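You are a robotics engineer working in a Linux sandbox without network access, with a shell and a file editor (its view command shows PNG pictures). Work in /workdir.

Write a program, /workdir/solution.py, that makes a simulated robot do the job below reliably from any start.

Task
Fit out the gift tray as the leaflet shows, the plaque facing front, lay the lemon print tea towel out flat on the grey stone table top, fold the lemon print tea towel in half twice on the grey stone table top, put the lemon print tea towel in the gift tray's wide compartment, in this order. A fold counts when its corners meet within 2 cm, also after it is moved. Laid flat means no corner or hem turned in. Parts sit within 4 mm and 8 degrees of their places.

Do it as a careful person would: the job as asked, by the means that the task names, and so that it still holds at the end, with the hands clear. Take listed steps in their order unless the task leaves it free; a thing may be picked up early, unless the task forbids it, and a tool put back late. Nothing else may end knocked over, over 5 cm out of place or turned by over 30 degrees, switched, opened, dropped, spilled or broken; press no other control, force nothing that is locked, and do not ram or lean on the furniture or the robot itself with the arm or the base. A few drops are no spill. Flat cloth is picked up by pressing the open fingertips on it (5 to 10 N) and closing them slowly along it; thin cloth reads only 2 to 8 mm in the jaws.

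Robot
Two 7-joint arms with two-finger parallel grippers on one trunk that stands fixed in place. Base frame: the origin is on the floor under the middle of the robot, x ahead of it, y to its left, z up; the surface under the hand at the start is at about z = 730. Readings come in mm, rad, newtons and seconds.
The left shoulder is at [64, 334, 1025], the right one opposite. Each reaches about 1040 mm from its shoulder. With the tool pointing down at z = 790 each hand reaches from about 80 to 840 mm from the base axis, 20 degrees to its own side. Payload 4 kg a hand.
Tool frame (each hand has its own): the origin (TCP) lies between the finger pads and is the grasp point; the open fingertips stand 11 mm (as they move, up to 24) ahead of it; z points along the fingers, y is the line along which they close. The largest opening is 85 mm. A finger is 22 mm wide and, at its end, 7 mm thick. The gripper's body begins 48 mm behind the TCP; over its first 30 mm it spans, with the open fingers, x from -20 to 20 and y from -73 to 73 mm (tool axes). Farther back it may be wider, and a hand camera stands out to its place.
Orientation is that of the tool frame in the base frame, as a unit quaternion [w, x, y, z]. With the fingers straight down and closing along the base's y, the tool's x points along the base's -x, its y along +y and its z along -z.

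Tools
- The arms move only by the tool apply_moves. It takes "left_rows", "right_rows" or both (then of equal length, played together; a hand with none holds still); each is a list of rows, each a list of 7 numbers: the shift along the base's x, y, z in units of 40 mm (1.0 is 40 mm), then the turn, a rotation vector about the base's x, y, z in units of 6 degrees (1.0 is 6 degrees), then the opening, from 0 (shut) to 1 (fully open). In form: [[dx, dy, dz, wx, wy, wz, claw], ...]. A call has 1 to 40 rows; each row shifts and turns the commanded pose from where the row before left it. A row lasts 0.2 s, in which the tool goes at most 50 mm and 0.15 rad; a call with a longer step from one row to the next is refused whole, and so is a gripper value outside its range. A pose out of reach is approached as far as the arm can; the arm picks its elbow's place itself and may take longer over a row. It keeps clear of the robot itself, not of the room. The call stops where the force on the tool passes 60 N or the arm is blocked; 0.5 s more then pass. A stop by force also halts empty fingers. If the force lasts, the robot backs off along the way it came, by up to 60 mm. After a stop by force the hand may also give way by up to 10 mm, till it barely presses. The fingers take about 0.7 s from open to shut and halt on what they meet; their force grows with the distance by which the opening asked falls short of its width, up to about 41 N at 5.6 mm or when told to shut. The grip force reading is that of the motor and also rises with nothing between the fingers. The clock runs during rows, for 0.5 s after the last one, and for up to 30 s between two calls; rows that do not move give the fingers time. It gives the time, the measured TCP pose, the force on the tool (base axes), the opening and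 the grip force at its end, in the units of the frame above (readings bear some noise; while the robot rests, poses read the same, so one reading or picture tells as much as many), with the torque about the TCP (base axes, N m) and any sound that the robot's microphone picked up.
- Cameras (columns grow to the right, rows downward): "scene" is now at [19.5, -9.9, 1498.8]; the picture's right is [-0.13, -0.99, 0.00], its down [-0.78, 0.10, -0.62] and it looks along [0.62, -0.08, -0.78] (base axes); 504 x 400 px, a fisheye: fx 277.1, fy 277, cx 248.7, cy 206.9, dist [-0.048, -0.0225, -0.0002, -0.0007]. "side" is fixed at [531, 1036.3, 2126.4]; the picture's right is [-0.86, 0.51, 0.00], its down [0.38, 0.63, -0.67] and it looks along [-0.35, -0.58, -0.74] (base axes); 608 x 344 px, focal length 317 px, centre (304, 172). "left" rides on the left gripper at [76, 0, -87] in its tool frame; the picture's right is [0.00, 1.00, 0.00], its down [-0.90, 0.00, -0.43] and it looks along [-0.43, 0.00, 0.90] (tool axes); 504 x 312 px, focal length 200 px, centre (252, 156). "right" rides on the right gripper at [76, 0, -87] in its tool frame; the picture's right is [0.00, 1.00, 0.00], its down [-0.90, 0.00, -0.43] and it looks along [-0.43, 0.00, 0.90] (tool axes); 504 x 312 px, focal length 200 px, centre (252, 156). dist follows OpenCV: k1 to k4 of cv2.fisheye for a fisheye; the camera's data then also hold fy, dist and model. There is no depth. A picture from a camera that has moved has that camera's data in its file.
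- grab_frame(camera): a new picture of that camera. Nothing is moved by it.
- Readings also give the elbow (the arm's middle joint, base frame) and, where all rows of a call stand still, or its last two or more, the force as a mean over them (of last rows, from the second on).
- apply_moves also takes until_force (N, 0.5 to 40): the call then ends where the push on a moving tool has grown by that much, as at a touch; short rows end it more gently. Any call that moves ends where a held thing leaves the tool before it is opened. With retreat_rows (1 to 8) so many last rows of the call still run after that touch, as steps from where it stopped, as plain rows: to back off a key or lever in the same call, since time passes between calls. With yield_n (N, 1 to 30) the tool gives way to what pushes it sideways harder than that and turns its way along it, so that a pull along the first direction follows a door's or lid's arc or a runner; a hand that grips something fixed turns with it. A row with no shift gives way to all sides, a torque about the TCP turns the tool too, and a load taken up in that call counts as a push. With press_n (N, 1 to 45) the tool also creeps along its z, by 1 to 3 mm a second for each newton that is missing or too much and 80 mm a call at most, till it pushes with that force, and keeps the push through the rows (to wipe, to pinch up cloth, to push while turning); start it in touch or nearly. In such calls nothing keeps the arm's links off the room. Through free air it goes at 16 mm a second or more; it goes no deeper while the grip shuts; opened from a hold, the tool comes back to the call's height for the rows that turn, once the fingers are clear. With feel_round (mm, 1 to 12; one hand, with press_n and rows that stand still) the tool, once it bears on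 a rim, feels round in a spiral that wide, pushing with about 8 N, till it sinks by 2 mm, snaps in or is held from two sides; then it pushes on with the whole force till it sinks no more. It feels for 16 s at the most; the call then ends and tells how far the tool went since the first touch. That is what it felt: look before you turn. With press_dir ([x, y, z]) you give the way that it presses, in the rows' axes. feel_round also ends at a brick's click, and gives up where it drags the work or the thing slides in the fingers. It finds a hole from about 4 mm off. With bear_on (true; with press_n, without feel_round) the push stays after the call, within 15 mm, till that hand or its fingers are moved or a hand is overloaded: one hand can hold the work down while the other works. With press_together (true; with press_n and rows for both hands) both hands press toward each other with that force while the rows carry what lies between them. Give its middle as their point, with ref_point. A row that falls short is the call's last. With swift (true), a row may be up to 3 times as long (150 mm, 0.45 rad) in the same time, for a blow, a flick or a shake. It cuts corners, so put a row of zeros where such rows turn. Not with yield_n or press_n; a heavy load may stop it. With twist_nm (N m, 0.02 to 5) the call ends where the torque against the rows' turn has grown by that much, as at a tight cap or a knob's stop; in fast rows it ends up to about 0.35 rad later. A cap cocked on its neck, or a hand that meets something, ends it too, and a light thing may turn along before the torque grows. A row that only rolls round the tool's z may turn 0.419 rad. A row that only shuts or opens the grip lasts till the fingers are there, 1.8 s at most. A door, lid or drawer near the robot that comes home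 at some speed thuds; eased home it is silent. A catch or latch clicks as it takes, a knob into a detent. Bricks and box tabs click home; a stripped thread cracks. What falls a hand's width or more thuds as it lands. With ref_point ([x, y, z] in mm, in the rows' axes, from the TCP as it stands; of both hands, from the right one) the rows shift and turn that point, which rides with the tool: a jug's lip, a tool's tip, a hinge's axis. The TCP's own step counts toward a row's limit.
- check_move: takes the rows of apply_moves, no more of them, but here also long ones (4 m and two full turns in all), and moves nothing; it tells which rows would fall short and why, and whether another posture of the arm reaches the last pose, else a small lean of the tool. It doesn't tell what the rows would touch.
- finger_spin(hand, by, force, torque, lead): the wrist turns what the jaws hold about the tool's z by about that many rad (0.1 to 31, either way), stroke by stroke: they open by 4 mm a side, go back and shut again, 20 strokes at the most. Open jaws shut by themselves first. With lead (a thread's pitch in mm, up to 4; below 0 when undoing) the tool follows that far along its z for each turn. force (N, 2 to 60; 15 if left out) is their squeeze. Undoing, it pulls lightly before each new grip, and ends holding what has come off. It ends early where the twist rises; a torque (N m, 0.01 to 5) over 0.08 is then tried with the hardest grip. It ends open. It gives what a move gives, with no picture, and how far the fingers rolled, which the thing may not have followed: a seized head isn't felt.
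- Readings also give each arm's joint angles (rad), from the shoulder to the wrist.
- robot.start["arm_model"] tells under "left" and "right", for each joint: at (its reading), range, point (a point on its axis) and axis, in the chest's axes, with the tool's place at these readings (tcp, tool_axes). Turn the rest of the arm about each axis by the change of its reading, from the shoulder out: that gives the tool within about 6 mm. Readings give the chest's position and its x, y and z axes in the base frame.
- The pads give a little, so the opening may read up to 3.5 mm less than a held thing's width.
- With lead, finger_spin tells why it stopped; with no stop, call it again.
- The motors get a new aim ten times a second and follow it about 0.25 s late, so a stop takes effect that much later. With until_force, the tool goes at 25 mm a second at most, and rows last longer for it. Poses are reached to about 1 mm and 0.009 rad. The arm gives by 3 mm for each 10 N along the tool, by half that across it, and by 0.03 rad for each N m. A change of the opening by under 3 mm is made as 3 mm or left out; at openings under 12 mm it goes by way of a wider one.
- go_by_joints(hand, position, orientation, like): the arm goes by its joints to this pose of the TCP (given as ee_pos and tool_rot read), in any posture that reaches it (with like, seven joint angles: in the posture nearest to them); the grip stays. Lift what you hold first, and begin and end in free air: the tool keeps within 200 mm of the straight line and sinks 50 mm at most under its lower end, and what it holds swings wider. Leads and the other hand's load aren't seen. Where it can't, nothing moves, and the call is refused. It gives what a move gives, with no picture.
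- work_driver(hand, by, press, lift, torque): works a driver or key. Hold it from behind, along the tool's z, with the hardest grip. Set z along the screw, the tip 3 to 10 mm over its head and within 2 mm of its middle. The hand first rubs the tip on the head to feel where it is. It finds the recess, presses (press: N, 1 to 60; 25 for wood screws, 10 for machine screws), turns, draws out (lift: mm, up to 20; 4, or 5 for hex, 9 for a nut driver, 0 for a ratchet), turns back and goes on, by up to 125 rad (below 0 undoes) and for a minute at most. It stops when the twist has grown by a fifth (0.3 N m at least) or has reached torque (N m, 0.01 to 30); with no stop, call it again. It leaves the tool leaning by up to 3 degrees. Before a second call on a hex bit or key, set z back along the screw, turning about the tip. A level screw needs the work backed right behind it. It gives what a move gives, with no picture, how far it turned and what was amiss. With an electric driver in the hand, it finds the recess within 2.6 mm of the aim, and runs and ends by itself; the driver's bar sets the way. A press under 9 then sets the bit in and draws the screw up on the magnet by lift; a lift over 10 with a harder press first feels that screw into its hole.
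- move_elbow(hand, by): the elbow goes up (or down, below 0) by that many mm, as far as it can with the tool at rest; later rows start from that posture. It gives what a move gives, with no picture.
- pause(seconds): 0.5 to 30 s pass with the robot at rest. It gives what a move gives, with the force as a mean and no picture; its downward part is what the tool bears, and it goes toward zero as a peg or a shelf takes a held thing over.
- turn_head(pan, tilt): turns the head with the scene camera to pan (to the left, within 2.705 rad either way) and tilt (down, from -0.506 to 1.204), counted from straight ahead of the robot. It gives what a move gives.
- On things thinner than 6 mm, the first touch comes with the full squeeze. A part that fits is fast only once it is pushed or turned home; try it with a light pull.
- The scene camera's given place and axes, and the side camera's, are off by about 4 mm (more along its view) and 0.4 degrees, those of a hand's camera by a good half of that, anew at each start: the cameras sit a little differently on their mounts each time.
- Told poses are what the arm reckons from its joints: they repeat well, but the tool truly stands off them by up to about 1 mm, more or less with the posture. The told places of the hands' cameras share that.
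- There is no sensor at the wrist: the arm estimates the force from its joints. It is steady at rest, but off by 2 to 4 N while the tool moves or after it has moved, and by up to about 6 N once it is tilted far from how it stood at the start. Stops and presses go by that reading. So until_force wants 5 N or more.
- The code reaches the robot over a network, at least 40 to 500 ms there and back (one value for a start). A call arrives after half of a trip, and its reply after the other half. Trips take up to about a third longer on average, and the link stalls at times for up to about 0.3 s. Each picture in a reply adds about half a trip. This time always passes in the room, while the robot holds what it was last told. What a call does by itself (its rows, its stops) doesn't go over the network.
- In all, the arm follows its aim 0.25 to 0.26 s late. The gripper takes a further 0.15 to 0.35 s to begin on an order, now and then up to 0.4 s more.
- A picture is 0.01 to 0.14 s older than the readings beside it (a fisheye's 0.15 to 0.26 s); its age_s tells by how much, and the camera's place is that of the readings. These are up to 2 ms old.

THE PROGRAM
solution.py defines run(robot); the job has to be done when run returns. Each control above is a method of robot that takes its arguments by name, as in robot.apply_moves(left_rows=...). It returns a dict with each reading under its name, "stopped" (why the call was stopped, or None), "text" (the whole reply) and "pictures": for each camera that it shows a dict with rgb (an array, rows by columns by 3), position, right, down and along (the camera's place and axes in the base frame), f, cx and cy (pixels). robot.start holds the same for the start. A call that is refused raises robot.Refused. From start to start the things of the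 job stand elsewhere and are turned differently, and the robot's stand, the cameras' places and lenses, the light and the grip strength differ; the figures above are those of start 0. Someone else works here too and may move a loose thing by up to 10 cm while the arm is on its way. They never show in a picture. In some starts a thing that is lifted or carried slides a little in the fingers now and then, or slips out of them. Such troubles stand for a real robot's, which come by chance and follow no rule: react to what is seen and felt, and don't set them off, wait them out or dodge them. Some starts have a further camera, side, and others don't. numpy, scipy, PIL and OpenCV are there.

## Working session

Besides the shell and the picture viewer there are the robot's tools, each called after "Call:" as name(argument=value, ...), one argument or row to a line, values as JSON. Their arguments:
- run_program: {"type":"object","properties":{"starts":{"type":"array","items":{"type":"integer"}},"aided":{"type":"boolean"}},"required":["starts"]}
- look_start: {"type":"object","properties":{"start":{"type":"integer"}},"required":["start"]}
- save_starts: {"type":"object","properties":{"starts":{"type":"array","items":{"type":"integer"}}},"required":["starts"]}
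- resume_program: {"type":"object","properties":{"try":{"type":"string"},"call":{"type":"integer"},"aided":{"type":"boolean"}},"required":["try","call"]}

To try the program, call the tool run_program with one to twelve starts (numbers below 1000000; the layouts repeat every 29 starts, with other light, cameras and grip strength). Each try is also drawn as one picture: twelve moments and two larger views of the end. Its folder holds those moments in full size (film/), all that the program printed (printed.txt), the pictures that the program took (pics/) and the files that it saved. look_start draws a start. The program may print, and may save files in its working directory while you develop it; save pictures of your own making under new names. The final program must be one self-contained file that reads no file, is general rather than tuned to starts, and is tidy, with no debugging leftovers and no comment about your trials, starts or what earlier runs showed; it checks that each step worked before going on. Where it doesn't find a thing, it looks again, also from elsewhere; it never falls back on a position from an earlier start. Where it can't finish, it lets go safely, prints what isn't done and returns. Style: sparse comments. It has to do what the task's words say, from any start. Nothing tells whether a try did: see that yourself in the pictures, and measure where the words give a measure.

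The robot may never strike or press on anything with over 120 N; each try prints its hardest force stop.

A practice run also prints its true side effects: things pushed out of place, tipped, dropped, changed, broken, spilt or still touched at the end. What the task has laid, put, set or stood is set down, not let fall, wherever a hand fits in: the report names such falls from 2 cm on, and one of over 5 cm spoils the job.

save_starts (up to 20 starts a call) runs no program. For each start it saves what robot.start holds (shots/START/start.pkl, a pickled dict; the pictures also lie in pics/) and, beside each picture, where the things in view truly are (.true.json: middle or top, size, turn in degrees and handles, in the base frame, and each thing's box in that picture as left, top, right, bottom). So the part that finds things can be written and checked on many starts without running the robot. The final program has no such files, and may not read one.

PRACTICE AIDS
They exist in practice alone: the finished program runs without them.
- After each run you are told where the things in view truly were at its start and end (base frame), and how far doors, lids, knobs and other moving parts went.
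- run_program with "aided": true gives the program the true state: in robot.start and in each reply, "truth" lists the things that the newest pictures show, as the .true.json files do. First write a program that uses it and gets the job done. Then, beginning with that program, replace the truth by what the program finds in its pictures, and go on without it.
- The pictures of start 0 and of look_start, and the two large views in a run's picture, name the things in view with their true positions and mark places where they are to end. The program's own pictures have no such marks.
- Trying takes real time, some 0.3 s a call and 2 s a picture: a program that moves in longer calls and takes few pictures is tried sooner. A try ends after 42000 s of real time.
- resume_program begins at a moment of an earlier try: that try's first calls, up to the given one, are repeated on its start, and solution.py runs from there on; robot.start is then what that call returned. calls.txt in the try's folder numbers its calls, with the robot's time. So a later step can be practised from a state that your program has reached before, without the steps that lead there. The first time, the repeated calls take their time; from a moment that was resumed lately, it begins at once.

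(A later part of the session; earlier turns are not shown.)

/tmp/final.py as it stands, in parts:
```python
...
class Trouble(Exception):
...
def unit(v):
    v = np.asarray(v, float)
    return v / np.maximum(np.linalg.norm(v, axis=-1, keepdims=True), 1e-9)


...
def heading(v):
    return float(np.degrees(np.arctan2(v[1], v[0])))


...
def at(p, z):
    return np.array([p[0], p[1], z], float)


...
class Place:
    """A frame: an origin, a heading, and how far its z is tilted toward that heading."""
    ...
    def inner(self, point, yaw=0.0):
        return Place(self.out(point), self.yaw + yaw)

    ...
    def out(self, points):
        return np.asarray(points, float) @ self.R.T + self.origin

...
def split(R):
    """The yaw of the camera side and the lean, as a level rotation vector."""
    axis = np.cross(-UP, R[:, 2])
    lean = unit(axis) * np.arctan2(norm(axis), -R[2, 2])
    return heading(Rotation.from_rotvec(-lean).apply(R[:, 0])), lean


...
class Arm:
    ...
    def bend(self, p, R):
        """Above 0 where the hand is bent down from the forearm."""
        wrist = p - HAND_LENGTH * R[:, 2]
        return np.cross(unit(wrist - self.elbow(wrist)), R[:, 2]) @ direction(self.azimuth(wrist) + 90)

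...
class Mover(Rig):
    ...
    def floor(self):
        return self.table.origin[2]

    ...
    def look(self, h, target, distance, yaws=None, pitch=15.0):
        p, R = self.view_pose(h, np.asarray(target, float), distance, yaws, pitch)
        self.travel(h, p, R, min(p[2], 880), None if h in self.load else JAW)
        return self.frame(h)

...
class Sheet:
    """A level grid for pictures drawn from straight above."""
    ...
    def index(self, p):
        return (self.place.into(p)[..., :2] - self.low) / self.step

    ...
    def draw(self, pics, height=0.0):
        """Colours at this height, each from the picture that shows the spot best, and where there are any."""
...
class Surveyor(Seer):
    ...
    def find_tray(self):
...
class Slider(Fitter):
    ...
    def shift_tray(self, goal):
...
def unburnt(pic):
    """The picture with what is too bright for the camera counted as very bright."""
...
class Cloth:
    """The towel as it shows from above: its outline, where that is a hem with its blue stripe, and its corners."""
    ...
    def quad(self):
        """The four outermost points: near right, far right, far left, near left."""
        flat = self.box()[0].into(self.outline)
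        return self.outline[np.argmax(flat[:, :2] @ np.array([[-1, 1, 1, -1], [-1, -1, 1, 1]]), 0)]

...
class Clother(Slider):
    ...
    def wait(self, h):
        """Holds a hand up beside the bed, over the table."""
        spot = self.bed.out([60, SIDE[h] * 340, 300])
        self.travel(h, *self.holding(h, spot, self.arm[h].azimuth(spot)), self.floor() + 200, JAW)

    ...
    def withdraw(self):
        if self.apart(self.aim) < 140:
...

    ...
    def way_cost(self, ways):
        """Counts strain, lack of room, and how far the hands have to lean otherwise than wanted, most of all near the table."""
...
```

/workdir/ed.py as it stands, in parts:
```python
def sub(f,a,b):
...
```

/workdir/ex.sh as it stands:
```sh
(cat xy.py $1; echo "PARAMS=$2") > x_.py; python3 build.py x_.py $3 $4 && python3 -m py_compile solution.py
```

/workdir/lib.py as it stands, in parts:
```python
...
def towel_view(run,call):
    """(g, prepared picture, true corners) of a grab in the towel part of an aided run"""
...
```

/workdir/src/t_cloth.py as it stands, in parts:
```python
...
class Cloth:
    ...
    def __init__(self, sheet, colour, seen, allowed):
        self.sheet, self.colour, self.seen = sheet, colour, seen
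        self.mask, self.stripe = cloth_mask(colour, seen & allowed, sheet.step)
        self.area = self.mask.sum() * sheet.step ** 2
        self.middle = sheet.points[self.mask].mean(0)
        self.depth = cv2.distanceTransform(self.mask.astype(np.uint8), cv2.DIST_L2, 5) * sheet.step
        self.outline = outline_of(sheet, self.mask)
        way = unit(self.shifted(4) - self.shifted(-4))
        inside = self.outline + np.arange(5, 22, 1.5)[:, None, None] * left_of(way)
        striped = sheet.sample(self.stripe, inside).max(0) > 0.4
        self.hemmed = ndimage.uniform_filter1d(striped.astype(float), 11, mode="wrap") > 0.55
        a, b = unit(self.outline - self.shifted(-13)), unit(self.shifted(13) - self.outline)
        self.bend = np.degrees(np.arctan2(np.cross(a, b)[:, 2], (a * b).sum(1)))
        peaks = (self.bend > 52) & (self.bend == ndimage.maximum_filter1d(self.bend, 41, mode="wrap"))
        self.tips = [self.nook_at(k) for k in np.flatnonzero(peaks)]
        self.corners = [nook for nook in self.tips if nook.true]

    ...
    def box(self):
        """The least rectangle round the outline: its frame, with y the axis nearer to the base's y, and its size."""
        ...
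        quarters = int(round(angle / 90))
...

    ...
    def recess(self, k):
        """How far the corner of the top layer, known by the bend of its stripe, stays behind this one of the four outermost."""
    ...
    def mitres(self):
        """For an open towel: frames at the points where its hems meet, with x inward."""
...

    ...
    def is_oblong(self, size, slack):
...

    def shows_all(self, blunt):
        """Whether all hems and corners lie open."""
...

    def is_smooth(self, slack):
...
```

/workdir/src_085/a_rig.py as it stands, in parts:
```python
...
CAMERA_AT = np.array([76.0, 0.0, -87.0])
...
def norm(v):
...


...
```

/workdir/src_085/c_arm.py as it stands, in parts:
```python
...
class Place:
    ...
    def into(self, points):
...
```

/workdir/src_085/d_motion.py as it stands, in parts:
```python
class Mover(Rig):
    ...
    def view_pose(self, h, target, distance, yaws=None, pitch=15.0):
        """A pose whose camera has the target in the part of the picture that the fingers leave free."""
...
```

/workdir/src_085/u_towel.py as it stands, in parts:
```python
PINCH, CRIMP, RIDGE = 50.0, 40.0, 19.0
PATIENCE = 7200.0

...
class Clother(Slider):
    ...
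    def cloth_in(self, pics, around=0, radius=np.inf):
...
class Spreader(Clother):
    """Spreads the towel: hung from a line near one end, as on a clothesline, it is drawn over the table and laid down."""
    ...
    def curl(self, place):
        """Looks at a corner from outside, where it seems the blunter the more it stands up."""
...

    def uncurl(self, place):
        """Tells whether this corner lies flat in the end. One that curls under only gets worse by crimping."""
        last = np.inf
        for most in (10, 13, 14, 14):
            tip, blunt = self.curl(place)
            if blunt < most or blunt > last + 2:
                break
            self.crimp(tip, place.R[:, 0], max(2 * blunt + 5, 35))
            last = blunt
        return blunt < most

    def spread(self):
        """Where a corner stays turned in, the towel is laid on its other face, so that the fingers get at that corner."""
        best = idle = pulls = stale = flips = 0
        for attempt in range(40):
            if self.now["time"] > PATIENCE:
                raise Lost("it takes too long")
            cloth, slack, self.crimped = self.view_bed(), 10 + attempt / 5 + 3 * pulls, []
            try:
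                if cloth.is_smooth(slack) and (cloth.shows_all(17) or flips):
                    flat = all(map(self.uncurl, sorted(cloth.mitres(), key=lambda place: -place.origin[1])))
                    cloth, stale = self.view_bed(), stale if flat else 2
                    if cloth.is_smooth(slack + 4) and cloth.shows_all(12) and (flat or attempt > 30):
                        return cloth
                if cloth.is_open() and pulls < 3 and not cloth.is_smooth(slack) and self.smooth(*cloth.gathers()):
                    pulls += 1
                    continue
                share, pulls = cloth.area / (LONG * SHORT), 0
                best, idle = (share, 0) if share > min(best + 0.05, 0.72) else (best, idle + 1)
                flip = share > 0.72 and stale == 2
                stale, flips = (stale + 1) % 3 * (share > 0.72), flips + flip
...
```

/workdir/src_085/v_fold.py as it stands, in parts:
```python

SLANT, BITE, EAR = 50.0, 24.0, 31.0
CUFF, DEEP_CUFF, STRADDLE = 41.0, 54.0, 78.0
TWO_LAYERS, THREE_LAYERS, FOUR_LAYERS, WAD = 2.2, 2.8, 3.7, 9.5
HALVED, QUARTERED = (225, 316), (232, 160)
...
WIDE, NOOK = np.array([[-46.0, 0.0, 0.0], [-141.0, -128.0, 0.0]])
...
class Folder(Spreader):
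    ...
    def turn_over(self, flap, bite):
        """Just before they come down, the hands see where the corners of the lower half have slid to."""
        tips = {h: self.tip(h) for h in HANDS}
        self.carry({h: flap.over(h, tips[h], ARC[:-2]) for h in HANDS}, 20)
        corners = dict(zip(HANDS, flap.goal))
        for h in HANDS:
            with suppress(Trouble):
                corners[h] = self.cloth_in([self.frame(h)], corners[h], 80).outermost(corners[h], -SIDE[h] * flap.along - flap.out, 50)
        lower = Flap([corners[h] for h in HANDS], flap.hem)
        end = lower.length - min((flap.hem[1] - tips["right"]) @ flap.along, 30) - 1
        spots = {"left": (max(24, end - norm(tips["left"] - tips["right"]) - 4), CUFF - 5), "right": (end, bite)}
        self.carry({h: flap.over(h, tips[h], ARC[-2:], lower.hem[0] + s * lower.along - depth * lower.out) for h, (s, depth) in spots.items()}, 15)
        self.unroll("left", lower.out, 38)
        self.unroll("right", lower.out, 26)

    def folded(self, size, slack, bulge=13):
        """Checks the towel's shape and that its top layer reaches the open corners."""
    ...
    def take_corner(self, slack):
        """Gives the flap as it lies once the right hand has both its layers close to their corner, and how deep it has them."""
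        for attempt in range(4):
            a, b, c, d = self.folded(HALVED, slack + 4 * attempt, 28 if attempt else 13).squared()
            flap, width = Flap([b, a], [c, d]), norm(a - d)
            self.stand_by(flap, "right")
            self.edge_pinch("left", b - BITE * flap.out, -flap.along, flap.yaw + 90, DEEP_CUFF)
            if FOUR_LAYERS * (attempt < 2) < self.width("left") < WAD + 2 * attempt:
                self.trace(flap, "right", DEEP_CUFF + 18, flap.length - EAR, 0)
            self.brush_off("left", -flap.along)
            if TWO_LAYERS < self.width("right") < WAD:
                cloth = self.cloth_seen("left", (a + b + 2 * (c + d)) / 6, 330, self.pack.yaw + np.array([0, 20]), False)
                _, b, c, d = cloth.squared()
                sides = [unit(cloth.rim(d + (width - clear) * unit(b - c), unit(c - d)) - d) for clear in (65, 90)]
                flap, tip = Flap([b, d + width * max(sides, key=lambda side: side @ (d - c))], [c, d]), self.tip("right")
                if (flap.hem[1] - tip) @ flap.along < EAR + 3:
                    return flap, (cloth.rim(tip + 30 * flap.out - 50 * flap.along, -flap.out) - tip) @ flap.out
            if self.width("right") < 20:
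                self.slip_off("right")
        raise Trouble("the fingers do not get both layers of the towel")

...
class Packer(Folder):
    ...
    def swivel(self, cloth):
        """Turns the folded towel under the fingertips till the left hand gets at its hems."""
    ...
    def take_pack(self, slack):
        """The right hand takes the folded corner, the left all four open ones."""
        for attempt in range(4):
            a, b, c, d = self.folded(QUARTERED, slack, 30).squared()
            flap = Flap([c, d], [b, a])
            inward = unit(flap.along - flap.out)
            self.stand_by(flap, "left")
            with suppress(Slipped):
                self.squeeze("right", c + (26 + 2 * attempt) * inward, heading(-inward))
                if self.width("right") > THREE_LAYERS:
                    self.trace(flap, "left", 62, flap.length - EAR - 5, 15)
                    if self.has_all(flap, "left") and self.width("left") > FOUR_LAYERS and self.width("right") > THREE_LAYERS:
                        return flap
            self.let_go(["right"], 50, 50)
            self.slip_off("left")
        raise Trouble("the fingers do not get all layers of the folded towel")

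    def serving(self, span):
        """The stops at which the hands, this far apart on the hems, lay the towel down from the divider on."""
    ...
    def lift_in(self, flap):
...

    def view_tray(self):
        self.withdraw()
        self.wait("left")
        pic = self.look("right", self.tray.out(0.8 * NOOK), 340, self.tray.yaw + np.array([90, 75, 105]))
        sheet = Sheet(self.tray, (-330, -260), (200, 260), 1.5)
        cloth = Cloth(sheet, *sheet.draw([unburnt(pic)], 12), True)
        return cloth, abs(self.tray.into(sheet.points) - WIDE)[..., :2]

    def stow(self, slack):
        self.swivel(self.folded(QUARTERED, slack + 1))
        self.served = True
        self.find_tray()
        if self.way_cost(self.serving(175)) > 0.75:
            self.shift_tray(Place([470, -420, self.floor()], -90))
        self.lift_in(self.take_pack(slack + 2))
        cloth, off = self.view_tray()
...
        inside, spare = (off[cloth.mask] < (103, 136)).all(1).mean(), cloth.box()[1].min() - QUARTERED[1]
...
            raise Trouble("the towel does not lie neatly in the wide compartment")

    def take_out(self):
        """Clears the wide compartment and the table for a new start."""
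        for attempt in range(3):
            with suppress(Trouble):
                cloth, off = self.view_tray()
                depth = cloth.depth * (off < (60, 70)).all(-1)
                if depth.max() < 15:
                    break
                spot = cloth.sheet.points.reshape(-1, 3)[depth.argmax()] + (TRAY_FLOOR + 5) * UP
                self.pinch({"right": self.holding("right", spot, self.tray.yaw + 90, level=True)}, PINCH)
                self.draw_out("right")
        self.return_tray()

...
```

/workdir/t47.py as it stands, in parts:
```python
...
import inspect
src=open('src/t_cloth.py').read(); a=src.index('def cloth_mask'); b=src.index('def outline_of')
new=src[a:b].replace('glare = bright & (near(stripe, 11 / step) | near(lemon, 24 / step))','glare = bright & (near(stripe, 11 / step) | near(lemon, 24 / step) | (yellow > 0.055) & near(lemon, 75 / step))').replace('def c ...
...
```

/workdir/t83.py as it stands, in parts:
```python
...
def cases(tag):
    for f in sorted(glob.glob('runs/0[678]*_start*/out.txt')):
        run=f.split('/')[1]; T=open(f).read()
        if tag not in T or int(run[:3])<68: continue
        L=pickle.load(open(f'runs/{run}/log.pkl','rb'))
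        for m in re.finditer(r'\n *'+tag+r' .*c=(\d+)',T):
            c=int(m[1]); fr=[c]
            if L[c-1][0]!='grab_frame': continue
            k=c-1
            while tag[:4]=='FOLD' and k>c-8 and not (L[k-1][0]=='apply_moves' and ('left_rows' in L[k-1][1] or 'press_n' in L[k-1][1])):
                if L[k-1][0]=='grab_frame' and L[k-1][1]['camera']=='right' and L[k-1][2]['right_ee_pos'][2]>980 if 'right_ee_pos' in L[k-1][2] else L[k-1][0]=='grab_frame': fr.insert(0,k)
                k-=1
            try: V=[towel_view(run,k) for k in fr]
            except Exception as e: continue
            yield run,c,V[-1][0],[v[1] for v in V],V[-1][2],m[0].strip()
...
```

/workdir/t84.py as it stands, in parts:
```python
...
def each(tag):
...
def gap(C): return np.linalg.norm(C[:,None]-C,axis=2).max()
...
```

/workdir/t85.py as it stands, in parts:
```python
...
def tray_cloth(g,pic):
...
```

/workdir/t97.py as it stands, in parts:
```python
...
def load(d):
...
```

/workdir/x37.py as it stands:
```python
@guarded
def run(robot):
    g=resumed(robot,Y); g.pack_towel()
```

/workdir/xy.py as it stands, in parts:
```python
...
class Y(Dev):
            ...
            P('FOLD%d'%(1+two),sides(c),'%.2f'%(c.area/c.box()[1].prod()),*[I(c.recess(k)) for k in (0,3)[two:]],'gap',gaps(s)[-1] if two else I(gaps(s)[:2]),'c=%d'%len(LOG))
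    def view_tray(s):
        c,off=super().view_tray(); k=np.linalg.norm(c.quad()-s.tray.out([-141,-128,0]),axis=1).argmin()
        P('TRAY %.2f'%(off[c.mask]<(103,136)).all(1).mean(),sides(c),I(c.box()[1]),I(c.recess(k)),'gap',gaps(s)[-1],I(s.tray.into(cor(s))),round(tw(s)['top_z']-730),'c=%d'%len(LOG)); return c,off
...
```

View /workdir/v/b.png

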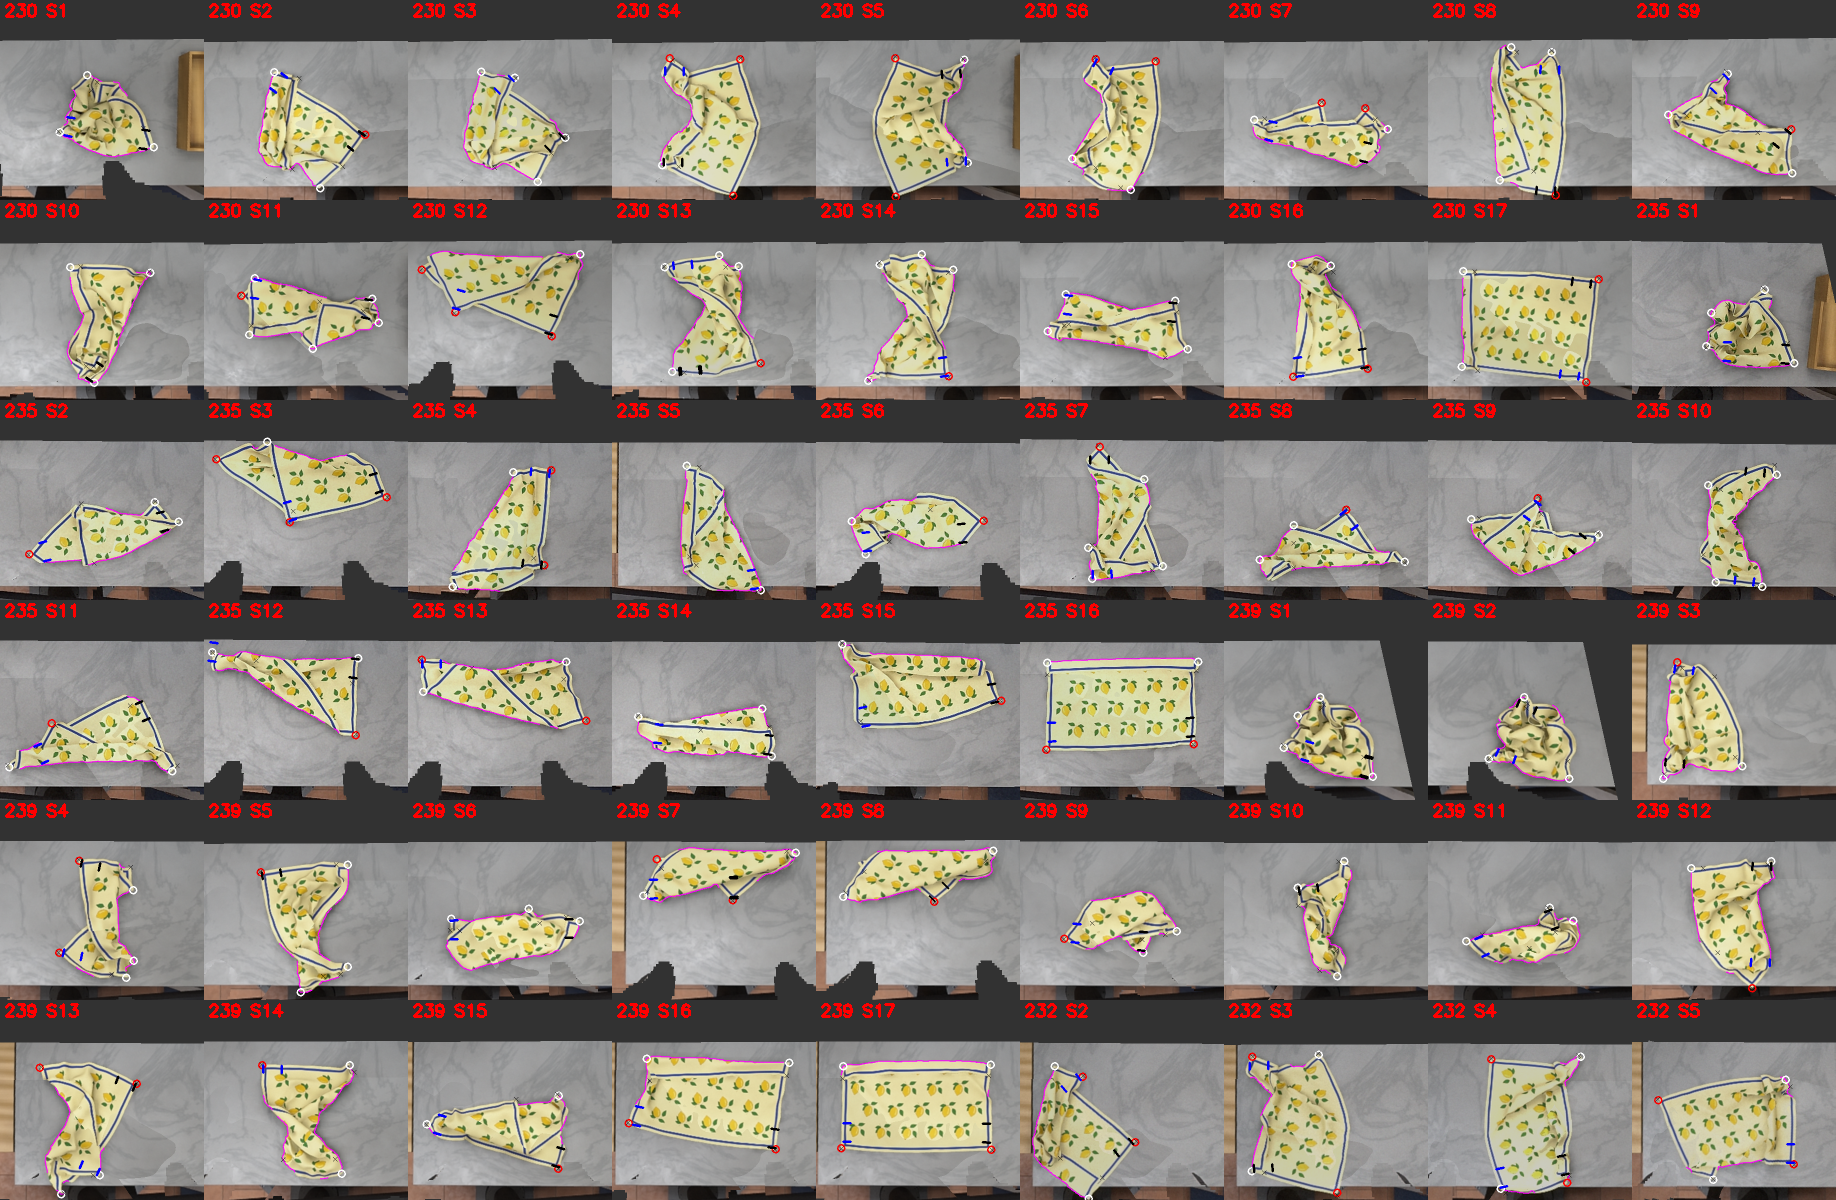

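```bash
cd /workdir; python3 - <<'E'
from ed import *
f='src/v_fold.py'
sub(f,'SLANT, BITE, EAR = 50.0, 24.0, 31.0','SLANT, BITE, EAR = 50.0, 24.0, 29.0')
sub(f,'flap.length - EAR - 5, 15','flap.length - EAR - 7, 15')
sub(f,'< EAR + 3:','< EAR + 7 + attempt:')
sub(f,'2.2, 2.8, 3.7, 9.5','2.2, 2.8, 3.5, 9.5')
sub(f,'@ flap.along, 30) - 1\n','@ flap.along, 30) + 1\n')
sub(f,'self.folded(QUARTERED, slack + 1)','self.folded(QUARTERED, slack + 1, 18)')
sub(f,'''self.tray.out(0.8 * NOOK), 340, self.tray.yaw + np.array([90, 75, 105]))''','''self.tray.out([-110, 0, 0]), 370, self.tray.yaw + np.array([90, 75, 105]), 30)''')
sub(f,'''        inside, spare = (off[cloth.mask] < (103, 136)).all(1).mean(), cloth.box()[1].min() - QUARTERED[1]
        if inside < 0.9 or max(cloth.recess(corner), 2 * spare) > slack + 2:
''','''        inside, misfit = (off[cloth.mask] < (103, 136)).all(1).mean(), abs(np.sort(cloth.box()[1])[::-1] - QUARTERED) * (1, 1.8)
        if inside < 0.9 or max(cloth.recess(corner), *misfit) > slack + 2:
''')
f='src/u_towel.py'
sub(f,'PATIENCE = 7200.0','PATIENCE = 80 * 60.0')
sub(f,'def uncurl(self, place):','def uncurl(self, place, slack):')
sub(f,'for most in (10, 13, 14, 14):','for most in slack + np.array([10, 13, 14, 14]):')
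sub(f,'all(map(self.uncurl, sorted(cloth.mitres(), key=lambda place: -place.origin[1])))','all(self.uncurl(place, 2 * flips) for place in sorted(cloth.mitres(), key=lambda place: -place.origin[1]))')
sub(f,'if cloth.is_smooth(slack + 4) and cloth.shows_all(12) and (flat or attempt > 30):','if flat and cloth.is_smooth(slack + 4) and cloth.shows_all(12):')
sub(f,'for attempt in range(40):','for attempt in range(70):')
f='src/t_cloth.py'
sub(f,'(self.bend > 52) &','(self.bend >= min(52, self.bend.max())) &')
sub('t83.py',"int(run[:3])<68","int(run[:3])<74")
E
grep -h "has_all" runs/08[2-5]_start*/out.txt | awk '{printf "%s%s ", substr($2,1,1), $3}'; echo; cat src/[a-z]_*.py > /tmp/final.py; python3 lint.py; OMP_NUM_THREADS=1 python3 t83.py & cat > t101.py <<'E'
from t97 import *
import re
old=load('src_084'); R=[]
for f in sorted(glob.glob('runs/085_start*/out.txt')):
  run=f.split('/')[1]
  for m in re.finditer(r'curl(\d) (\S+) true (\S+) c=(\d+)',open(f).read()):
    try: g,pic,C=towel_view(run,int(m[4]))
    except Exception: continue
    k=int(m[1]); place=Place(at(C[k],730),heading(unit(C[k-1]-C[k])+unit(C[k-3]-C[k]))); t=eval(m[3]); place=place.inner([-t[0],-t[1],0]); r=[]
    for fn in (old['Spreader'].mitre,Spreader.mitre):
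        try: r.append(fn(g,pic,place)[1])
        except Exception as e: r.append(99)
    R.append(r+[float(m[2])])
    if max(abs(r[1]-r[0]),abs(r[1]-float(m[2])))>2.5: print(run[-3:],m[4],'084 %.0f 085 %s new %.0f'%(r[0],m[2],r[1]),m[3],end=' | ')
print(len(R),np.median(R,0))
E
OMP_NUM_THREADS=1 python3 t101.py; wait
```

```text
T4.8 T4.3 T4.8 T4.6 F4.1 T5.2 T4.5 T4.8 T4.8 T4.8 T4.8 T4.5 T3.8 T4.8 T4.3 T4.3 T4.4 T4.4 T4.3 
undefined attrs set()
undefined names {'trouble', 'product', 'np', 'suppress', 'Rotation', 'ndimage', 'minimize', 'cv2', 'least_squares'}
unused set() set()
220 499 084 -19 085 13.7 new 15 [14,-5,13] | 220 512 084 14 085 10.2 new 13 [7,-2,5] | 220 515 084 -12 085 15.9 new 12 [32,-2,1] | 220 526 084 99 085 14.7 new 15 [12,0,1] | 220 537 084 99 085 17.1 new 17 [12,-3,1] | 220 664 084 6 085 8.8 new 8 [5,0,10] | 220 675 084 99 085 15.1 new 14 [31,-1,1] | 220 686 084 99 085 16.5 new 17 [12,-1,1] | 220 697 084 5 085 13.8 new 17 [10,2,1] | 220 885 084 20 085 12.3 new 20 [9,-10,6] | 220 896 084 17 085 12.4 new 12 [10,-1,4] | 220 917 084 99 085 2.7 new 3 [-2,-3,1] | 230 577 084 99 085 2.9 new 3 [1,-5,1] | 231 369 084 99 085 3.9 new 4 [-1,3,1] | 231 465 084 99 085 1.3 new 1 [1,-1,1] | 232 625 084 2 085 5.9 new 5 [7,1,5] | 233 730 084 99 085 5.6 new 5 [5,-4,1] | 233 750 084 -24 085 -2.3 new 12 [28,17,2] | 234 295 084 -5 085 13.6 new 5 [31,-23,3] | 234 309 084 4 085 22.1 new 15 [39,-17,13] | 234 381 084 99 085 2.6 new 1 [5,2,1] | 234 477 084 99 085 2.9 new 3 [4,3,1] | 234 702 084 99 085 4.5 new 4 [2,-1,1] | 236 570 084 27 085 28.9 new 24 [22,4,39] | 237 562 084 9 085 11.8 new 14 [11,4,6] | 237 726 084 7 085 3.6 new 7 [0,7,5] | 237 732 084 20 085 14.9 new 15 [12,-5,5] | 237 759 084 5 085 4.0 new 9 [8,7,-6] | 237 763 084 2 085 -1.3 new 2 [-4,-3,1] | 239 687 084 99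 085 2.5 new 2 [4,1,1] | 122 [4.9562476  4.98516001 4.6       ]
{'FOLD1': 75, 'FOLD2': 73, 'TRAY': 39, 'has_all': 20}
```

```bash
cd /workdir; cat > t94.py <<'E'
from t85 import *
for tag in ('FOLD2','TRAY','FOLD1'):
  R=[]
  for n,c,g,pics,C in each(tag):
    if n[:3]<'082': continue
    try: cl,k=(g.cloth_in(pics),3) if tag!='TRAY' else tray_cloth(g,pics[-1])
    except Trouble: continue
    G=gap(C) if tag!='FOLD1' else np.sort(np.linalg.norm(C[:,None]-C,axis=2),1)[:,1].max()
    R.append((G,'' if cl.is_oblong(*((QUARTERED,18) if tag!='FOLD1' else (HALVED,13))) or tag=='TRAY' else 'x',min(99,max(cl.recess(k),cl.recess(0) if tag=='FOLD1' else 0))))
  print(' '.join('%.0f%s:%.0f'%r for r in sorted(R)))
E
python3 t94.py & (./ex.sh x37.py "0" 074_start181 397 && timeout 400 python3 fk2.py) 2>&1 | tail -2 | cut -c1-200; wait; cat > t102.py <<'E'
from t85 import *
for n,c,g,pics,C in list(each('TRAY'))[-19::2]:
    p,R=g.view_pose('right',g.tray.out([-110,0,0]),370,g.tray.yaw+np.array([90,75,105]),30); cam=p+R@CAMERA_AT
    ax=np.array([R@v for v in ([0,1,0],[-.9,0,-.43],[-.43,0,.9])]); q=(g.tray.out([[49,128,12],[-141,128,12],[-141,-128,12],[49,-128,12]])-cam)@ax.T
    print(n,L1(g.tray.into(cam)),L1(q[:,:2]/q[:,2:]*200+[252,156]))
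E
python3 t102.py
```

```text
6:9 7:2 7:7 7:10 7:5 8:5 10:6 10:5 10:7 10:9 10:12 11:11 11:12 11:11 12:12 12:13 12:11 13:11 13:15 13:10 13:12 13:11 13:13 13:10 13:14 14:13 14:15 14:8 14:15 15:7 15:17 15:12 16:13 18:11 18:10 18:3 18:4 19:11 20:99 25:12 25:17 25:18 27:16 32:99 32:31 33:26 40:36 44:99 45:32 52x:16
6:8 6:10 10:10 11:4 11:13 12:13 13:12 13:11 13:11 14:9 14:9 14:16 15:15 16:12 17:18 17:19 18:12 23:12 23:13 25:20 25:21 34:18 45:99 81:14 326:99 337:99 345:33 362:99 411:99
4:5 4:6 5:5 5:3 5:5 6:6 6:4 6:3 6:5 6:7 6:5 7:4 7:7 7:3 7:5 7:5 7x:8 8:6 8:7 8:5 8:5 8:8 9:8 9:7 10:6 10:6 10:6 10:5 11:8 11:3 11:8 12:4 12:2 12:7 12:10 13:4 13:4 13:3 14x:11 14:9 14:3 15:9 18:10 18:5 20:5 20:21 20:14 20:13 21:8 27:99 28:29 28:8 28:7 28:6 31:27 37:5 42:37 55:47 56x:33
    raise Trouble("the fingers do not get all layers of the folded towel")
<run_path>.Trouble: the fingers do not get all layers of the folded towel
085_229 [-110,-17,370] [[350,28],[233,28],[235,180],[338,180]]
085_232 [-110,-17,370] [[350,28],[233,28],[235,180],[338,180]]
085_232 [-110,-17,370] [[350,28],[233,28],[235,180],[338,180]]
085_234 [-110,-17,370] [[350,28],[233,28],[235,180],[338,180]]
085_236 [-110,-17,370] [[350,28],[233,28],[235,180],[338,180]]
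085_236 [-110,-17,370] [[350,28],[233,28],[235,180],[338,180]]
085_237 [-110,-17,370] [[350,28],[233,28],[235,180],[338,180]]
085_237 [-110,-17,370] [[350,28],[233,28],[235,180],[338,180]]
085_238 [-110,-17,370] [[350,28],[233,28],[235,180],[338,180]]
085_239 [-110,-17,370] [[350,28],[233,28],[235,180],[338,180]]
```

```bash
cd /workdir; python3 - <<'E'
from ed import *
f='src/v_fold.py'
s=open(f).read(); i=s.index('    def view_tray'); j=s.index('    def take_out')
s=s[:i]+'''    def view_tray(self, spot=WIDE):
        """The towel as seen from above this spot of the tray, and how far each point lies from the wide compartment's middle."""
        self.withdraw()
        self.wait("left")
        pic = self.look("right", self.tray.out(spot), 350, self.tray.yaw + np.array([90, 75, 105]))
        sheet = Sheet(self.tray, (-330, -260), (200, 260), 1.5)
        cloth = Cloth(sheet, *sheet.draw([unburnt(pic)], 12), True)
        return cloth, abs(self.tray.into(sheet.points) - WIDE)[..., :2]

    def lies_neatly(self, slack):
        cloth, off = self.view_tray()
        inside, misfit = (off[cloth.mask] < (103, 136)).all(1).mean(), abs(np.sort(cloth.box()[1])[::-1] - QUARTERED) * (1, 1.8)
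        cloth, _ = self.view_tray(0.8 * NOOK)
        corner = np.linalg.norm(cloth.quad() - self.tray.out(NOOK), axis=1).argmin()
        return inside > 0.9 and max(cloth.recess(corner), *misfit) < slack

    def stow(self, slack):
        self.swivel(self.folded(QUARTERED, slack + 1, 18))
        self.served = True
        self.find_tray()
        if self.way_cost(self.serving(175)) > 0.75:
            self.shift_tray(Place([470, -420, self.floor()], -90))
        self.lift_in(self.take_pack(slack + 2))
        if not self.lies_neatly(slack + 2):
            raise Trouble("the towel does not lie neatly in the wide compartment")

'''+s[j:]
open(f,'w').write(s)
sub('xy.py','''def view_tray(s):
        c,off=super().view_tray()''','''def view_tray(s,*a):
        c,off=super().view_tray(*a)''')
E
cat > t103.py <<'E'
from t85 import *
for n,c,g,pics,C in each('TRAY'):
    if n[:3]=='085': continue
    g.withdraw=lambda:0; g.wait=lambda h:0; g.look=lambda *a:pics[-1]
    try: print('%.0f:%d'%(gap(C),g.lies_neatly(18)),end=' ')
    except Trouble: print('T',end=' ')
E
python3 t103.py; cat src/[a-z]_*.py > /tmp/final.py; python3 lint.py; grep -n "#\|print(\|open(\|truth" /tmp/final.py | cut -c1-140; awk '{print length}' /tmp/final.py | sort -n | tail -3; wc /tmp/final.py; cat src/i_fitter.py
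```

```text
30:1 13:1 12:1 27:0 27:0 413:0 11:1 14:1 48:0 15:1 13:1 11:1 13:1 14:1 45:0 12:1 34:0 81:0 undefined attrs set()
undefined names {'least_squares', 'product', 'suppress', 'cv2', 'Rotation', 'np', 'trouble', 'ndimage', 'minimize'}
unused set() set()
991:def plaque_print():
1066:    spots, colours = plaque_print()
1883:    def is_open(self):
1906:        return self.is_open() and self.gathers()[0] < slack
2306:                if cloth.is_open() and pulls < 3 and not cloth.is_smooth(slack) and self.smooth(*cloth.gathers()):
2663:        print(f"Not done: {'; '.join(name for name, _ in steps)} ({trouble}).")
149
150
152
  2666  17659 138252 /tmp/final.py


PITCHES = np.arange(-80, 81, 10)
AHEAD, PLAY, SAG, OFF_MIDDLE = 10.0, 9.0, 34.0, 88.0
CARRY_HEIGHT = 150.0


def from_front(place):
    """The target, distance, yaws and pitch of a look at a standing plate's face."""
    return place.origin, 190, place.yaw + 180 + np.array([0, 20, -20, 40, -40]), 52


class Holds:
    """What each way for a hand to hold a part in one place costs, by pitch and by the side of the camera."""

    def __init__(self, mover, part, place, h=FITS):
        self.part, self.place, self.hand = part, place, h
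        self.sides = np.arange(0, 360, 15 if part.round else 90)
        self.costs = np.full((len(PITCHES), len(self.sides)), np.inf)
        low = [name for name in mover.solids if name not in ("room", "leaflet")]
        for i, j in np.ndindex(self.costs.shape):
            p, R = self.pose(i, j)
            opening = part.across(self.sides[j]) + PLAY
            if opening < JAW and R[2, 2] < -0.55 and mover.arm[h].strain(p, R) < 1:
                points, radii = mover.arm[h].balls(p, R, opening)
                if (points[:, 2] - radii).min() > mover.floor() + 1:
                    self.costs[i, j] = mover.cost(h, p, R, opening, (part.name,), (0, 80), 5) + (PITCHES[i] / 70) ** 2
            if np.isfinite(self.costs[i, j]):
                self.costs[i, j] += 3 * max(0, 1 - mover.clearance(h, p, R, opening, low) / 18) ** 2 + 8 * R[2, 1] ** 2

    def pose(self, i, j, place=None, held=None):
        """A plate that lies flat is taken by its edges with the lowest corners of the fingers."""
        place = place or self.place
        R = place.R @ tool(self.sides[j], PITCHES[i])
        if held is None:
            held = [-10 * np.tanh(9 * R[2, 0]), 0, 20] - 4 * R[2] if self.part.lies_flat(place) else AHEAD * UP
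        return place.out(self.part.grip) - R @ held, R


class Carry:
    """The best way to take a part from one place to another: a pitch, and a side at either end."""

    def __init__(self, source, target, extra=0.0):
        self.source, self.target, self.part, self.hand = source, target, source.part, source.hand
        costs = source.costs[:, :, None] + target.costs[:, None, :]
        if not self.part.round:
            period = 180 if self.part is DIVIDER else 360
            costs += np.where((source.sides[:, None] - target.sides) % period, np.inf, 4 * (source.sides % 180 == 0))
        self.cost = costs.min() + extra
        self.pitch, self.first, self.last = np.unravel_index(costs.argmin(), costs.shape)
        self.across = self.part.across(source.sides[self.first])
        self.held = AHEAD * UP

    def start(self, place=None):
        return self.source.pose(self.pitch, self.first, place)

    def end(self, place=None):
        return self.target.pose(self.pitch, self.last, place, self.held)


class Fitter(Finder):
    """Brings the parts to their seats."""

    def settle(self, h, p, R):
        """Takes out what the arm falls short of a pose."""
        self.go(h, p, R)
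        for _ in range(2):
            if not self.there(h, p, R, 0.7, 0.3):
                self.go(h, self.aim[h][0] + 0.9 * (p - self.pos(h)), R @ self.rot(h).T @ self.aim[h][1])

    def bare_spot(self):
        """The middle of the widest bare patch of the table in front of the robot."""
        sheet = Sheet(self.table, (60, -200), (520, 320), 5)
        colour, seen = sheet.draw([self.overview(60, 260)], 0)
        bare = seen & ~opened(abs(tints(colour)[1]) > 0.1, 1) & (self.room(sheet.points + UP) > 0)
        return sheet.point(np.unravel_index(ndimage.distance_transform_edt(np.pad(bare, 1))[1:-1, 1:-1].argmax(), bare.shape))

    def bench(self, part, h):
        """A free spot at which a part is set down to be taken anew; a fallen plaque needs the most room."""
        if part is PLAQUE and self.places[part].tilt > 45:
            return self.bare_spot()
        others = [each.name for each in PARTS if each is not part]
        if h == FITS:
            spots = [self.tray.out([-44, y, TRAY_FLOOR]) for y in (0, -55, 55)]
        else:
            spots = [self.board.out([56, y, BOARD_TOP]) for y in (0, -45, 45)]
        return max(spots, key=lambda spot: min(self.room(spot + 20 * UP, others), 60))

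    def detours(self, source, seat):
        """Carries to the bench. A lying part may first have to be laid another way round."""
        part, h = source.part, source.hand
        spot = self.bench(part, h)
        for yaw in [0] if part.round else self.tray.yaw + np.array([-37, 37]) if part is DIVIDER else range(0, 360, 20):
            place = part.resting(spot, yaw)
            with suppress(Trouble):
                if part is PLAQUE:
                    self.view_pose(FITS, *from_front(place))
                yield Carry(source, Holds(self, part, place, h), Carry(Holds(self, part, place), seat).cost + 2 + 2 * (h != FITS))
        for swing in (0, 50, -50, 90, -90) if source.costs[abs(PITCHES) < 55].min() > 4 else ():
            place = part.resting(spot, self.arm[FITS].azimuth(spot) + 180 * part.round + swing, True)
            yield Carry(source, Holds(self, part, place, h), Holds(self, part, place).costs[abs(PITCHES) < 55].min() + 7)

    def plan(self, part):
        place, seat = self.places[part], Holds(self, part, self.seat(part))
        source = Holds(self, part, place)
        carries = [Carry(source, seat, 0 if place.tilt < 3 else np.inf)]
        if carries[0].cost > 2:
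            carries += self.detours(source, seat)
            if part is not DIVIDER and self.table.into(place.origin)[1] > 100:
                carries += self.detours(Holds(self, part, place, other(FITS)), seat)
        best = min(carries, key=lambda carry: carry.cost)
        if best.cost == np.inf:
            raise Trouble(f"the {part.name} cannot be reached")
        return best, best.target is seat

    def sighted(self, carry, opening):
        """Looks at the part from close by, just before it is taken."""
        h, part, place = carry.hand, carry.part, carry.source.place
        p, R = carry.start()
        if part is DIVIDER:
            yaw = self.arm[h].azimuth(place.origin)
            pic = self.look(h, place.origin, 230, yaw + wrap(2 * (place.yaw - yaw)) / 2 + np.array([0, 180, 20, -20, 40, -40]), 10)
        elif part is PLAQUE and place.tilt < 45:
            pic = self.look(h, *from_front(place))
        elif unit(place.origin - p - R @ (CAMERA_AT - 40 * UP))[2] > -0.35 or not part.round:
            pic = self.look(h, place.origin, 190)
        else:
            self.travel(h, p - 40 * R[:, 2], R, self.floor() + CARRY_HEIGHT, opening)
            pic = self.frame(h)
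        found = self.confirmed(pic, part, place, 20 if part is DIVIDER else 9)
        if found and part.round and place.tilt == 0:
            found = self.confirmed(pic, part, self.rest(part, found.origin, found.yaw))
        if found is None:
            raise Trouble(f"the {part.name} is not where it was")
        return self.centred(pic, found) if part is DIVIDER else found

    def pick(self, carry):
        h, part, across = carry.hand, carry.part, carry.across
        opening = across + max([PLAY] + [w for w in (14, 22) if self.clearance(h, *carry.start(), across + w, (part.name,)) > 3])
        place = self.sighted(carry, opening)
        p, R = carry.start(place)
        way = -UP if part.lies_flat(place) else R[:, 2]
        if not self.there(h, p - 40 * way, R, 15, 20) or not part.round:
            self.travel(h, p - 50 * way, R, self.floor() + CARRY_HEIGHT, opening)
        self.settle(h, p - 34 * way, R)
        if part.lies_flat(place):
            self.touch(h, self.aim[h][0] + 44 * way)
            self.go(h, self.pos(h) + 2.5 * UP)
        elif self.touch(h, self.aim[h][0] + 34 * way, 12):
            raise Trouble(f"the fingers meet something at the {part.name}")
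        carry.held = self.close_on(h, part, place, across) * [1, 0, 1]

    def close_on(self, h, part, place, across):
        """Grips a part and lifts it; gives its gripping point in the tool's frame."""
        self.grip(h, max(across - 9, 0))
        if not max(across - 8, 0.8) < self.width(h) < across + 4:
            raise Trouble(f"the {part.name} is not in the fingers")
        p, R = self.pose(h)
        self.load[h] = (place.out(part.corners) - p) @ R
        del self.solids[part.name]
        self.go(h, self.aim[h][0] + 24 * UP, step=12)
        return (place.out(part.grip) - p) @ R

    def hover(self, h, p, R):
        width = self.width(h)
        self.travel(h, p, R, self.floor() + CARRY_HEIGHT)
        if self.width(h) < width - 2.5:
            raise Slipped("the part is no longer in the fingers")

    def release(self, h):
        self.aim[h] = self.aim[h] if self.there(h, *self.aim[h], 3) else self.pose(h)
        self.load.pop(h, None)
        with suppress(Slipped):
            self.grip(h, min(self.width(h) + PLAY + 1, JAW))
        p, R = self.aim[h]
        with suppress(Slipped):
            self.move({h: [(p - 34 * R[:, 2], R), (p - 34 * R[:, 2] + 30 * UP, R)]}, step=18)

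    def lower(self, h, part, place, p, R):
        self.hover(h, p + SAG * UP, R)
        self.touch(h, p - 6 * UP)
        short = self.pos(h)[2] - p[2]
        self.release(h)
        self.note(part, place)
        if short > 7:
            raise Trouble(f"the {part.name} has come down on something")

    def set_down(self, carry, place):
        self.lower(carry.hand, carry.part, place, *carry.end(place))

    def topple(self):
        """The plaque that lies on its face is stood on an edge, a little past upright, so that it tips onto its back."""
        place, spot = self.places[BACK], self.bench(PLAQUE, FITS) + BACK.half[2] * UP
        sources = [Holds(self, BACK, Place(place.origin, 0, R=turn(place.R[:, 0], a) @ place.R)) for a in range(0, 360, 90)]
        targets = [Holds(self, BACK, Place(spot - 25 * direction(yaw), yaw, 14)) for yaw in range(0, 360, 30)]
        carry = min((Carry(source, target) for source in sources for target in targets), key=lambda carry: carry.cost)
        if carry.cost == np.inf:
            raise Trouble("the plaque cannot be turned over")
        self.pick(carry)
        self.set_down(carry, carry.target.place)

    def take_by_edges(self):
        """Takes the divider that lies flat off its middle, on the side where it lies freer."""
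        place, options = self.places[DIVIDER], []
        up, pic = place.R[:, 0] * np.sign(place.R[2, 0]), self.look(FITS, place.origin, 300)
        for along, shift in product((place.R[:, 1], -place.R[:, 1]), (OFF_MIDDLE, -OFF_MIDDLE)):
            p, R = place.origin + shift * along + 14 * up, np.c_[along, np.cross(along, up), -up]
            beside = project(pic, p + grid_of((-10, 10), (-36, -29, 29, 36), (14,)) @ R.T)
            options.append((self.cost(FITS, p, R, 62, (DIVIDER.name, "board"), (8, 80), 5) - 3 * sampled(stone(pic["colour"]), beside).mean(), p, R))
        cost, p, R = min(options, key=lambda option: option[0])
        if cost == np.inf:
            raise Trouble("the divider cannot be reached")
        self.travel(FITS, p + 40 * up, R, self.floor() + CARRY_HEIGHT, 62)
        if self.touch(FITS, p - 8 * up):
            self.go(FITS, self.pos(FITS) + 4 * up)
        self.close_on(FITS, DIVIDER, place, 2 * DIVIDER.half[2])

    def hand_over(self):
        """The other hand takes the divider by its faces and stands it beside the board."""
        h, place = other(FITS), DIVIDER.resting(self.board.out([BOARD_HALF[0] + 28, 0, 0]), self.board.yaw)
        self.hover(FITS, np.array([480, -20, self.floor() + 210]), tool(0, 0, 45))
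        middle, R = self.pos(FITS) + self.rot(FITS) @ self.load[FITS].mean(0), tool(0, 0, -45)
        p = middle - (DIVIDER.grip[2] + AHEAD) * R[:, 2]
        self.travel(h, p - 110 * R[:, 2], R, self.floor() + CARRY_HEIGHT, 28)
        self.go(h, p - 40 * R[:, 2])
        self.touch(h, p, 12)
        self.grip(h, 0)
        if not 2 < self.width(h) < 10:
            self.release(h)
            raise Trouble("the other hand does not get the divider")
        self.load[h] = (self.pos(FITS) + self.load[FITS] @ self.rot(FITS).T - p) @ R
        self.release(FITS)
        self.park(FITS)
        side = min((90, -90), key=lambda side: abs(wrap(place.yaw + side)))
        self.lower(h, DIVIDER, place, place.out(DIVIDER.grip) + AHEAD * UP, tool(place.yaw + side))

    def insert(self, carry):
        """Lowers the part into its seat, a plate with a slight stir that lets both its ends in; tells whether it went down."""
        part = carry.part
        for looked_again in (False, True):
            p, R = carry.end(self.seat(part))
            self.hover(FITS, p + (part.depth + 45) * UP, R)
            if self.follow_tray(self.frame(FITS)) or looked_again:
                break
            self.find_tray()
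        p, R = carry.end(self.seat(part))
        self.settle(FITS, p + (part.depth + SAG) * UP, R)
        (mouth, R), claw = self.aim[FITS], self.claw[FITS]
        mouth = mouth - SAG * UP
        stir = [] if part.round else [mouth + 1.6 * direction(50 * k) + (1 - k / 2) * UP for k in range(15)] + [mouth - 7 * UP]
        self.move({FITS: [(q, R) for q in stir + [mouth - (part.depth + 9) * UP]]}, until_force=7)
        if self.pos(FITS)[2] > p[2] + 3:
            feel = {"feel_round": 3} if self.pos(FITS)[2] > p[2] + 7 else {}
            self.play({FITS: [(*self.aim[FITS], claw)] * 5}, press_n=14, press_dir=DOWN, **feel)
        return self.pos(FITS)[2] < p[2] + 3.5 + part.depth / 4

    def is_near_seat(self, part, mm, degrees):
        place = self.places[part]
        return norm(place.origin - self.seat(part).origin) < mm and min(place.tilt, 180 - place.tilt * (part is DIVIDER)) < degrees

    def is_seated(self, part):
        yaws = self.tray.yaw + np.array([0, 20, -20, 180, 160, 200, 40, -40, 140, 220, 90, -90])
        pic = self.look(FITS, self.tray.out([80, -15 * (part is PLAQUE), INSERT_TOP]), 250, yaws, 36)
        if not self.follow_tray(pic):
            pic = self.find_tray()
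        return self.confirmed(pic, part, self.seat(part), 12 if part is DIVIDER else 5) is not None

    def advance(self, part):
        """Takes a part to its seat, or to where it can be taken better; tells whether it is seated."""
        if part is DIVIDER and abs(self.places[part].R[2, 0]) > 0.75:
            self.take_by_edges()
            self.hand_over()
            return False
        carry, final = self.plan(part)
        if carry.hand != FITS:
            self.park(FITS)
        self.pick(carry)
        if not final:
            self.set_down(carry, carry.target.place)
        elif any(self.insert(carry) for attempt in range(2)) or part is not DIVIDER:
            self.release(FITS)
            self.note(part, self.seat(part))
            if not self.is_seated(part):
                raise Trouble(f"the {part.name} does not sit right")
            return True
        else:
            self.set_down(carry, part.resting(self.bench(part, FITS), self.tray.yaw + 37))
        return False

    def clear_hands(self):
        for h in HANDS:
            if h in self.load or self.pos(h)[2] < self.floor() + 90:
                self.release(h)
        if self.arm["left"].azimuth(self.pos("left")) < 50:
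            self.park("left", 55)

    def fit(self, part):
        last = None if part in self.places else self.board.origin
        for attempt in range(14):
            try:
                if last is not None:
                    if self.locate(part, last) is BACK:
                        self.places[part] = self.places[BACK]
                        self.topple()
                        last = self.places[BACK].origin
                        continue
                    if self.is_near_seat(part, 6, 20) and (self.is_seated(part) or self.is_near_seat(part, 4, 8)):
                        return
                if self.advance(part):
                    return
                last = None
            except Lost:
                raise
            except Trouble:
                held = [self.pos(h) for h in self.load]
                last = held[0] if held else self.places.get(part, self.board).origin
            self.clear_hands()
        raise Trouble(f"the {part.name} is not in its place")

    def fit_out(self):
        pic = self.survey()
        self.note(DIVIDER, self.board.inner([60, 0, BOARD_TOP + 23]))
        self.note(PLAQUE, self.board.inner([-27.6, 121.5, BOARD_TOP + 30], -90))
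        for k, part in enumerate(PARTS):
            self.take_stock(self.find_board() if k else pic, PARTS[k:])
            self.fit(part)
```

```bash
cd /workdir; rm -rf src_086; cp -r src src_086; cat src/[a-z]_*.py > solution.py; python3 -c "
import runpy; d=runpy.run_path('solution.py'); print(d['run'], d['PATIENCE'])"; cat fk2.py | head -30; cat x37.py
```

```text
<function run at 0x7f57bf819a80> 4800.0
"""runs the towel part of solution.py (a resume build) against the kinematic stand-in"""
from fake import *
os.makedirs('/tmp/fk',exist_ok=True); os.chdir('/tmp/fk')
G=runpy.run_path('/workdir/solution.py'); G=G['resumed'].__globals__; S=G['STATE']; form=[(240,0),(157,225)]
b=Bot(S['s']%29,lambda b:form); b.go_by_joints=lambda **a:b.reply(); am=b.apply_moves
def moves(**a):
    am(**a)
    for h in lib.HANDS: b.now[h+'_gripper_width']=max(b.now[h+'_gripper_width'],4.1)
    return b.reply(stopped='touch' if a.get('until_force',99)<10 else None)
b.apply_moves=moves
G['TRUTH']['towel']=dict(name='towel',own_corners=np.zeros((4,3)),lies_open=0,top_z=0)
class Z(G['Y']):
    def view_bed(s,t=None,*a):
        form[0]=b.table.into(s.bed.origin if t is None else t)[:2]
        if t is None: form[1]=(157,225) if s.n>3 else (157,212) if s.n>1 else (90,150)
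        return super().view_bed(t,*a)
    def folded(s,size,*a): form[1]=np.array(size)/2; return super().folded(size,*a)
    def view_tray(s): form[0]=b.table.into(s.tray.out([-46,0,0]))[:2]; return super().view_tray()
    def find_tray(s): pass
    def slide(s,*a): return G['Slider'].slide(s,*a)
g=G['resumed'](b,Z); g.homes={'tray':g.tray,'board':g.board}; g.verbose=1
try:
    g.pack_towel(); g.take_out(); g.loosen(g.view_bed()); g.unwind('left',0); g.wait('left'); g.wait('right'); g.grip(lib.HANDS,0); g.put_down(); g.wait('left'); g.grip('left',0); g.put_down(); g.tidy()
finally: print(''.join(l[:90].rstrip()+'\n' for l in open('out.txt') if l[:3] not in('   ',)))
@guarded
def run(robot):
    g=resumed(robot,Y); g.pack_towel()
```

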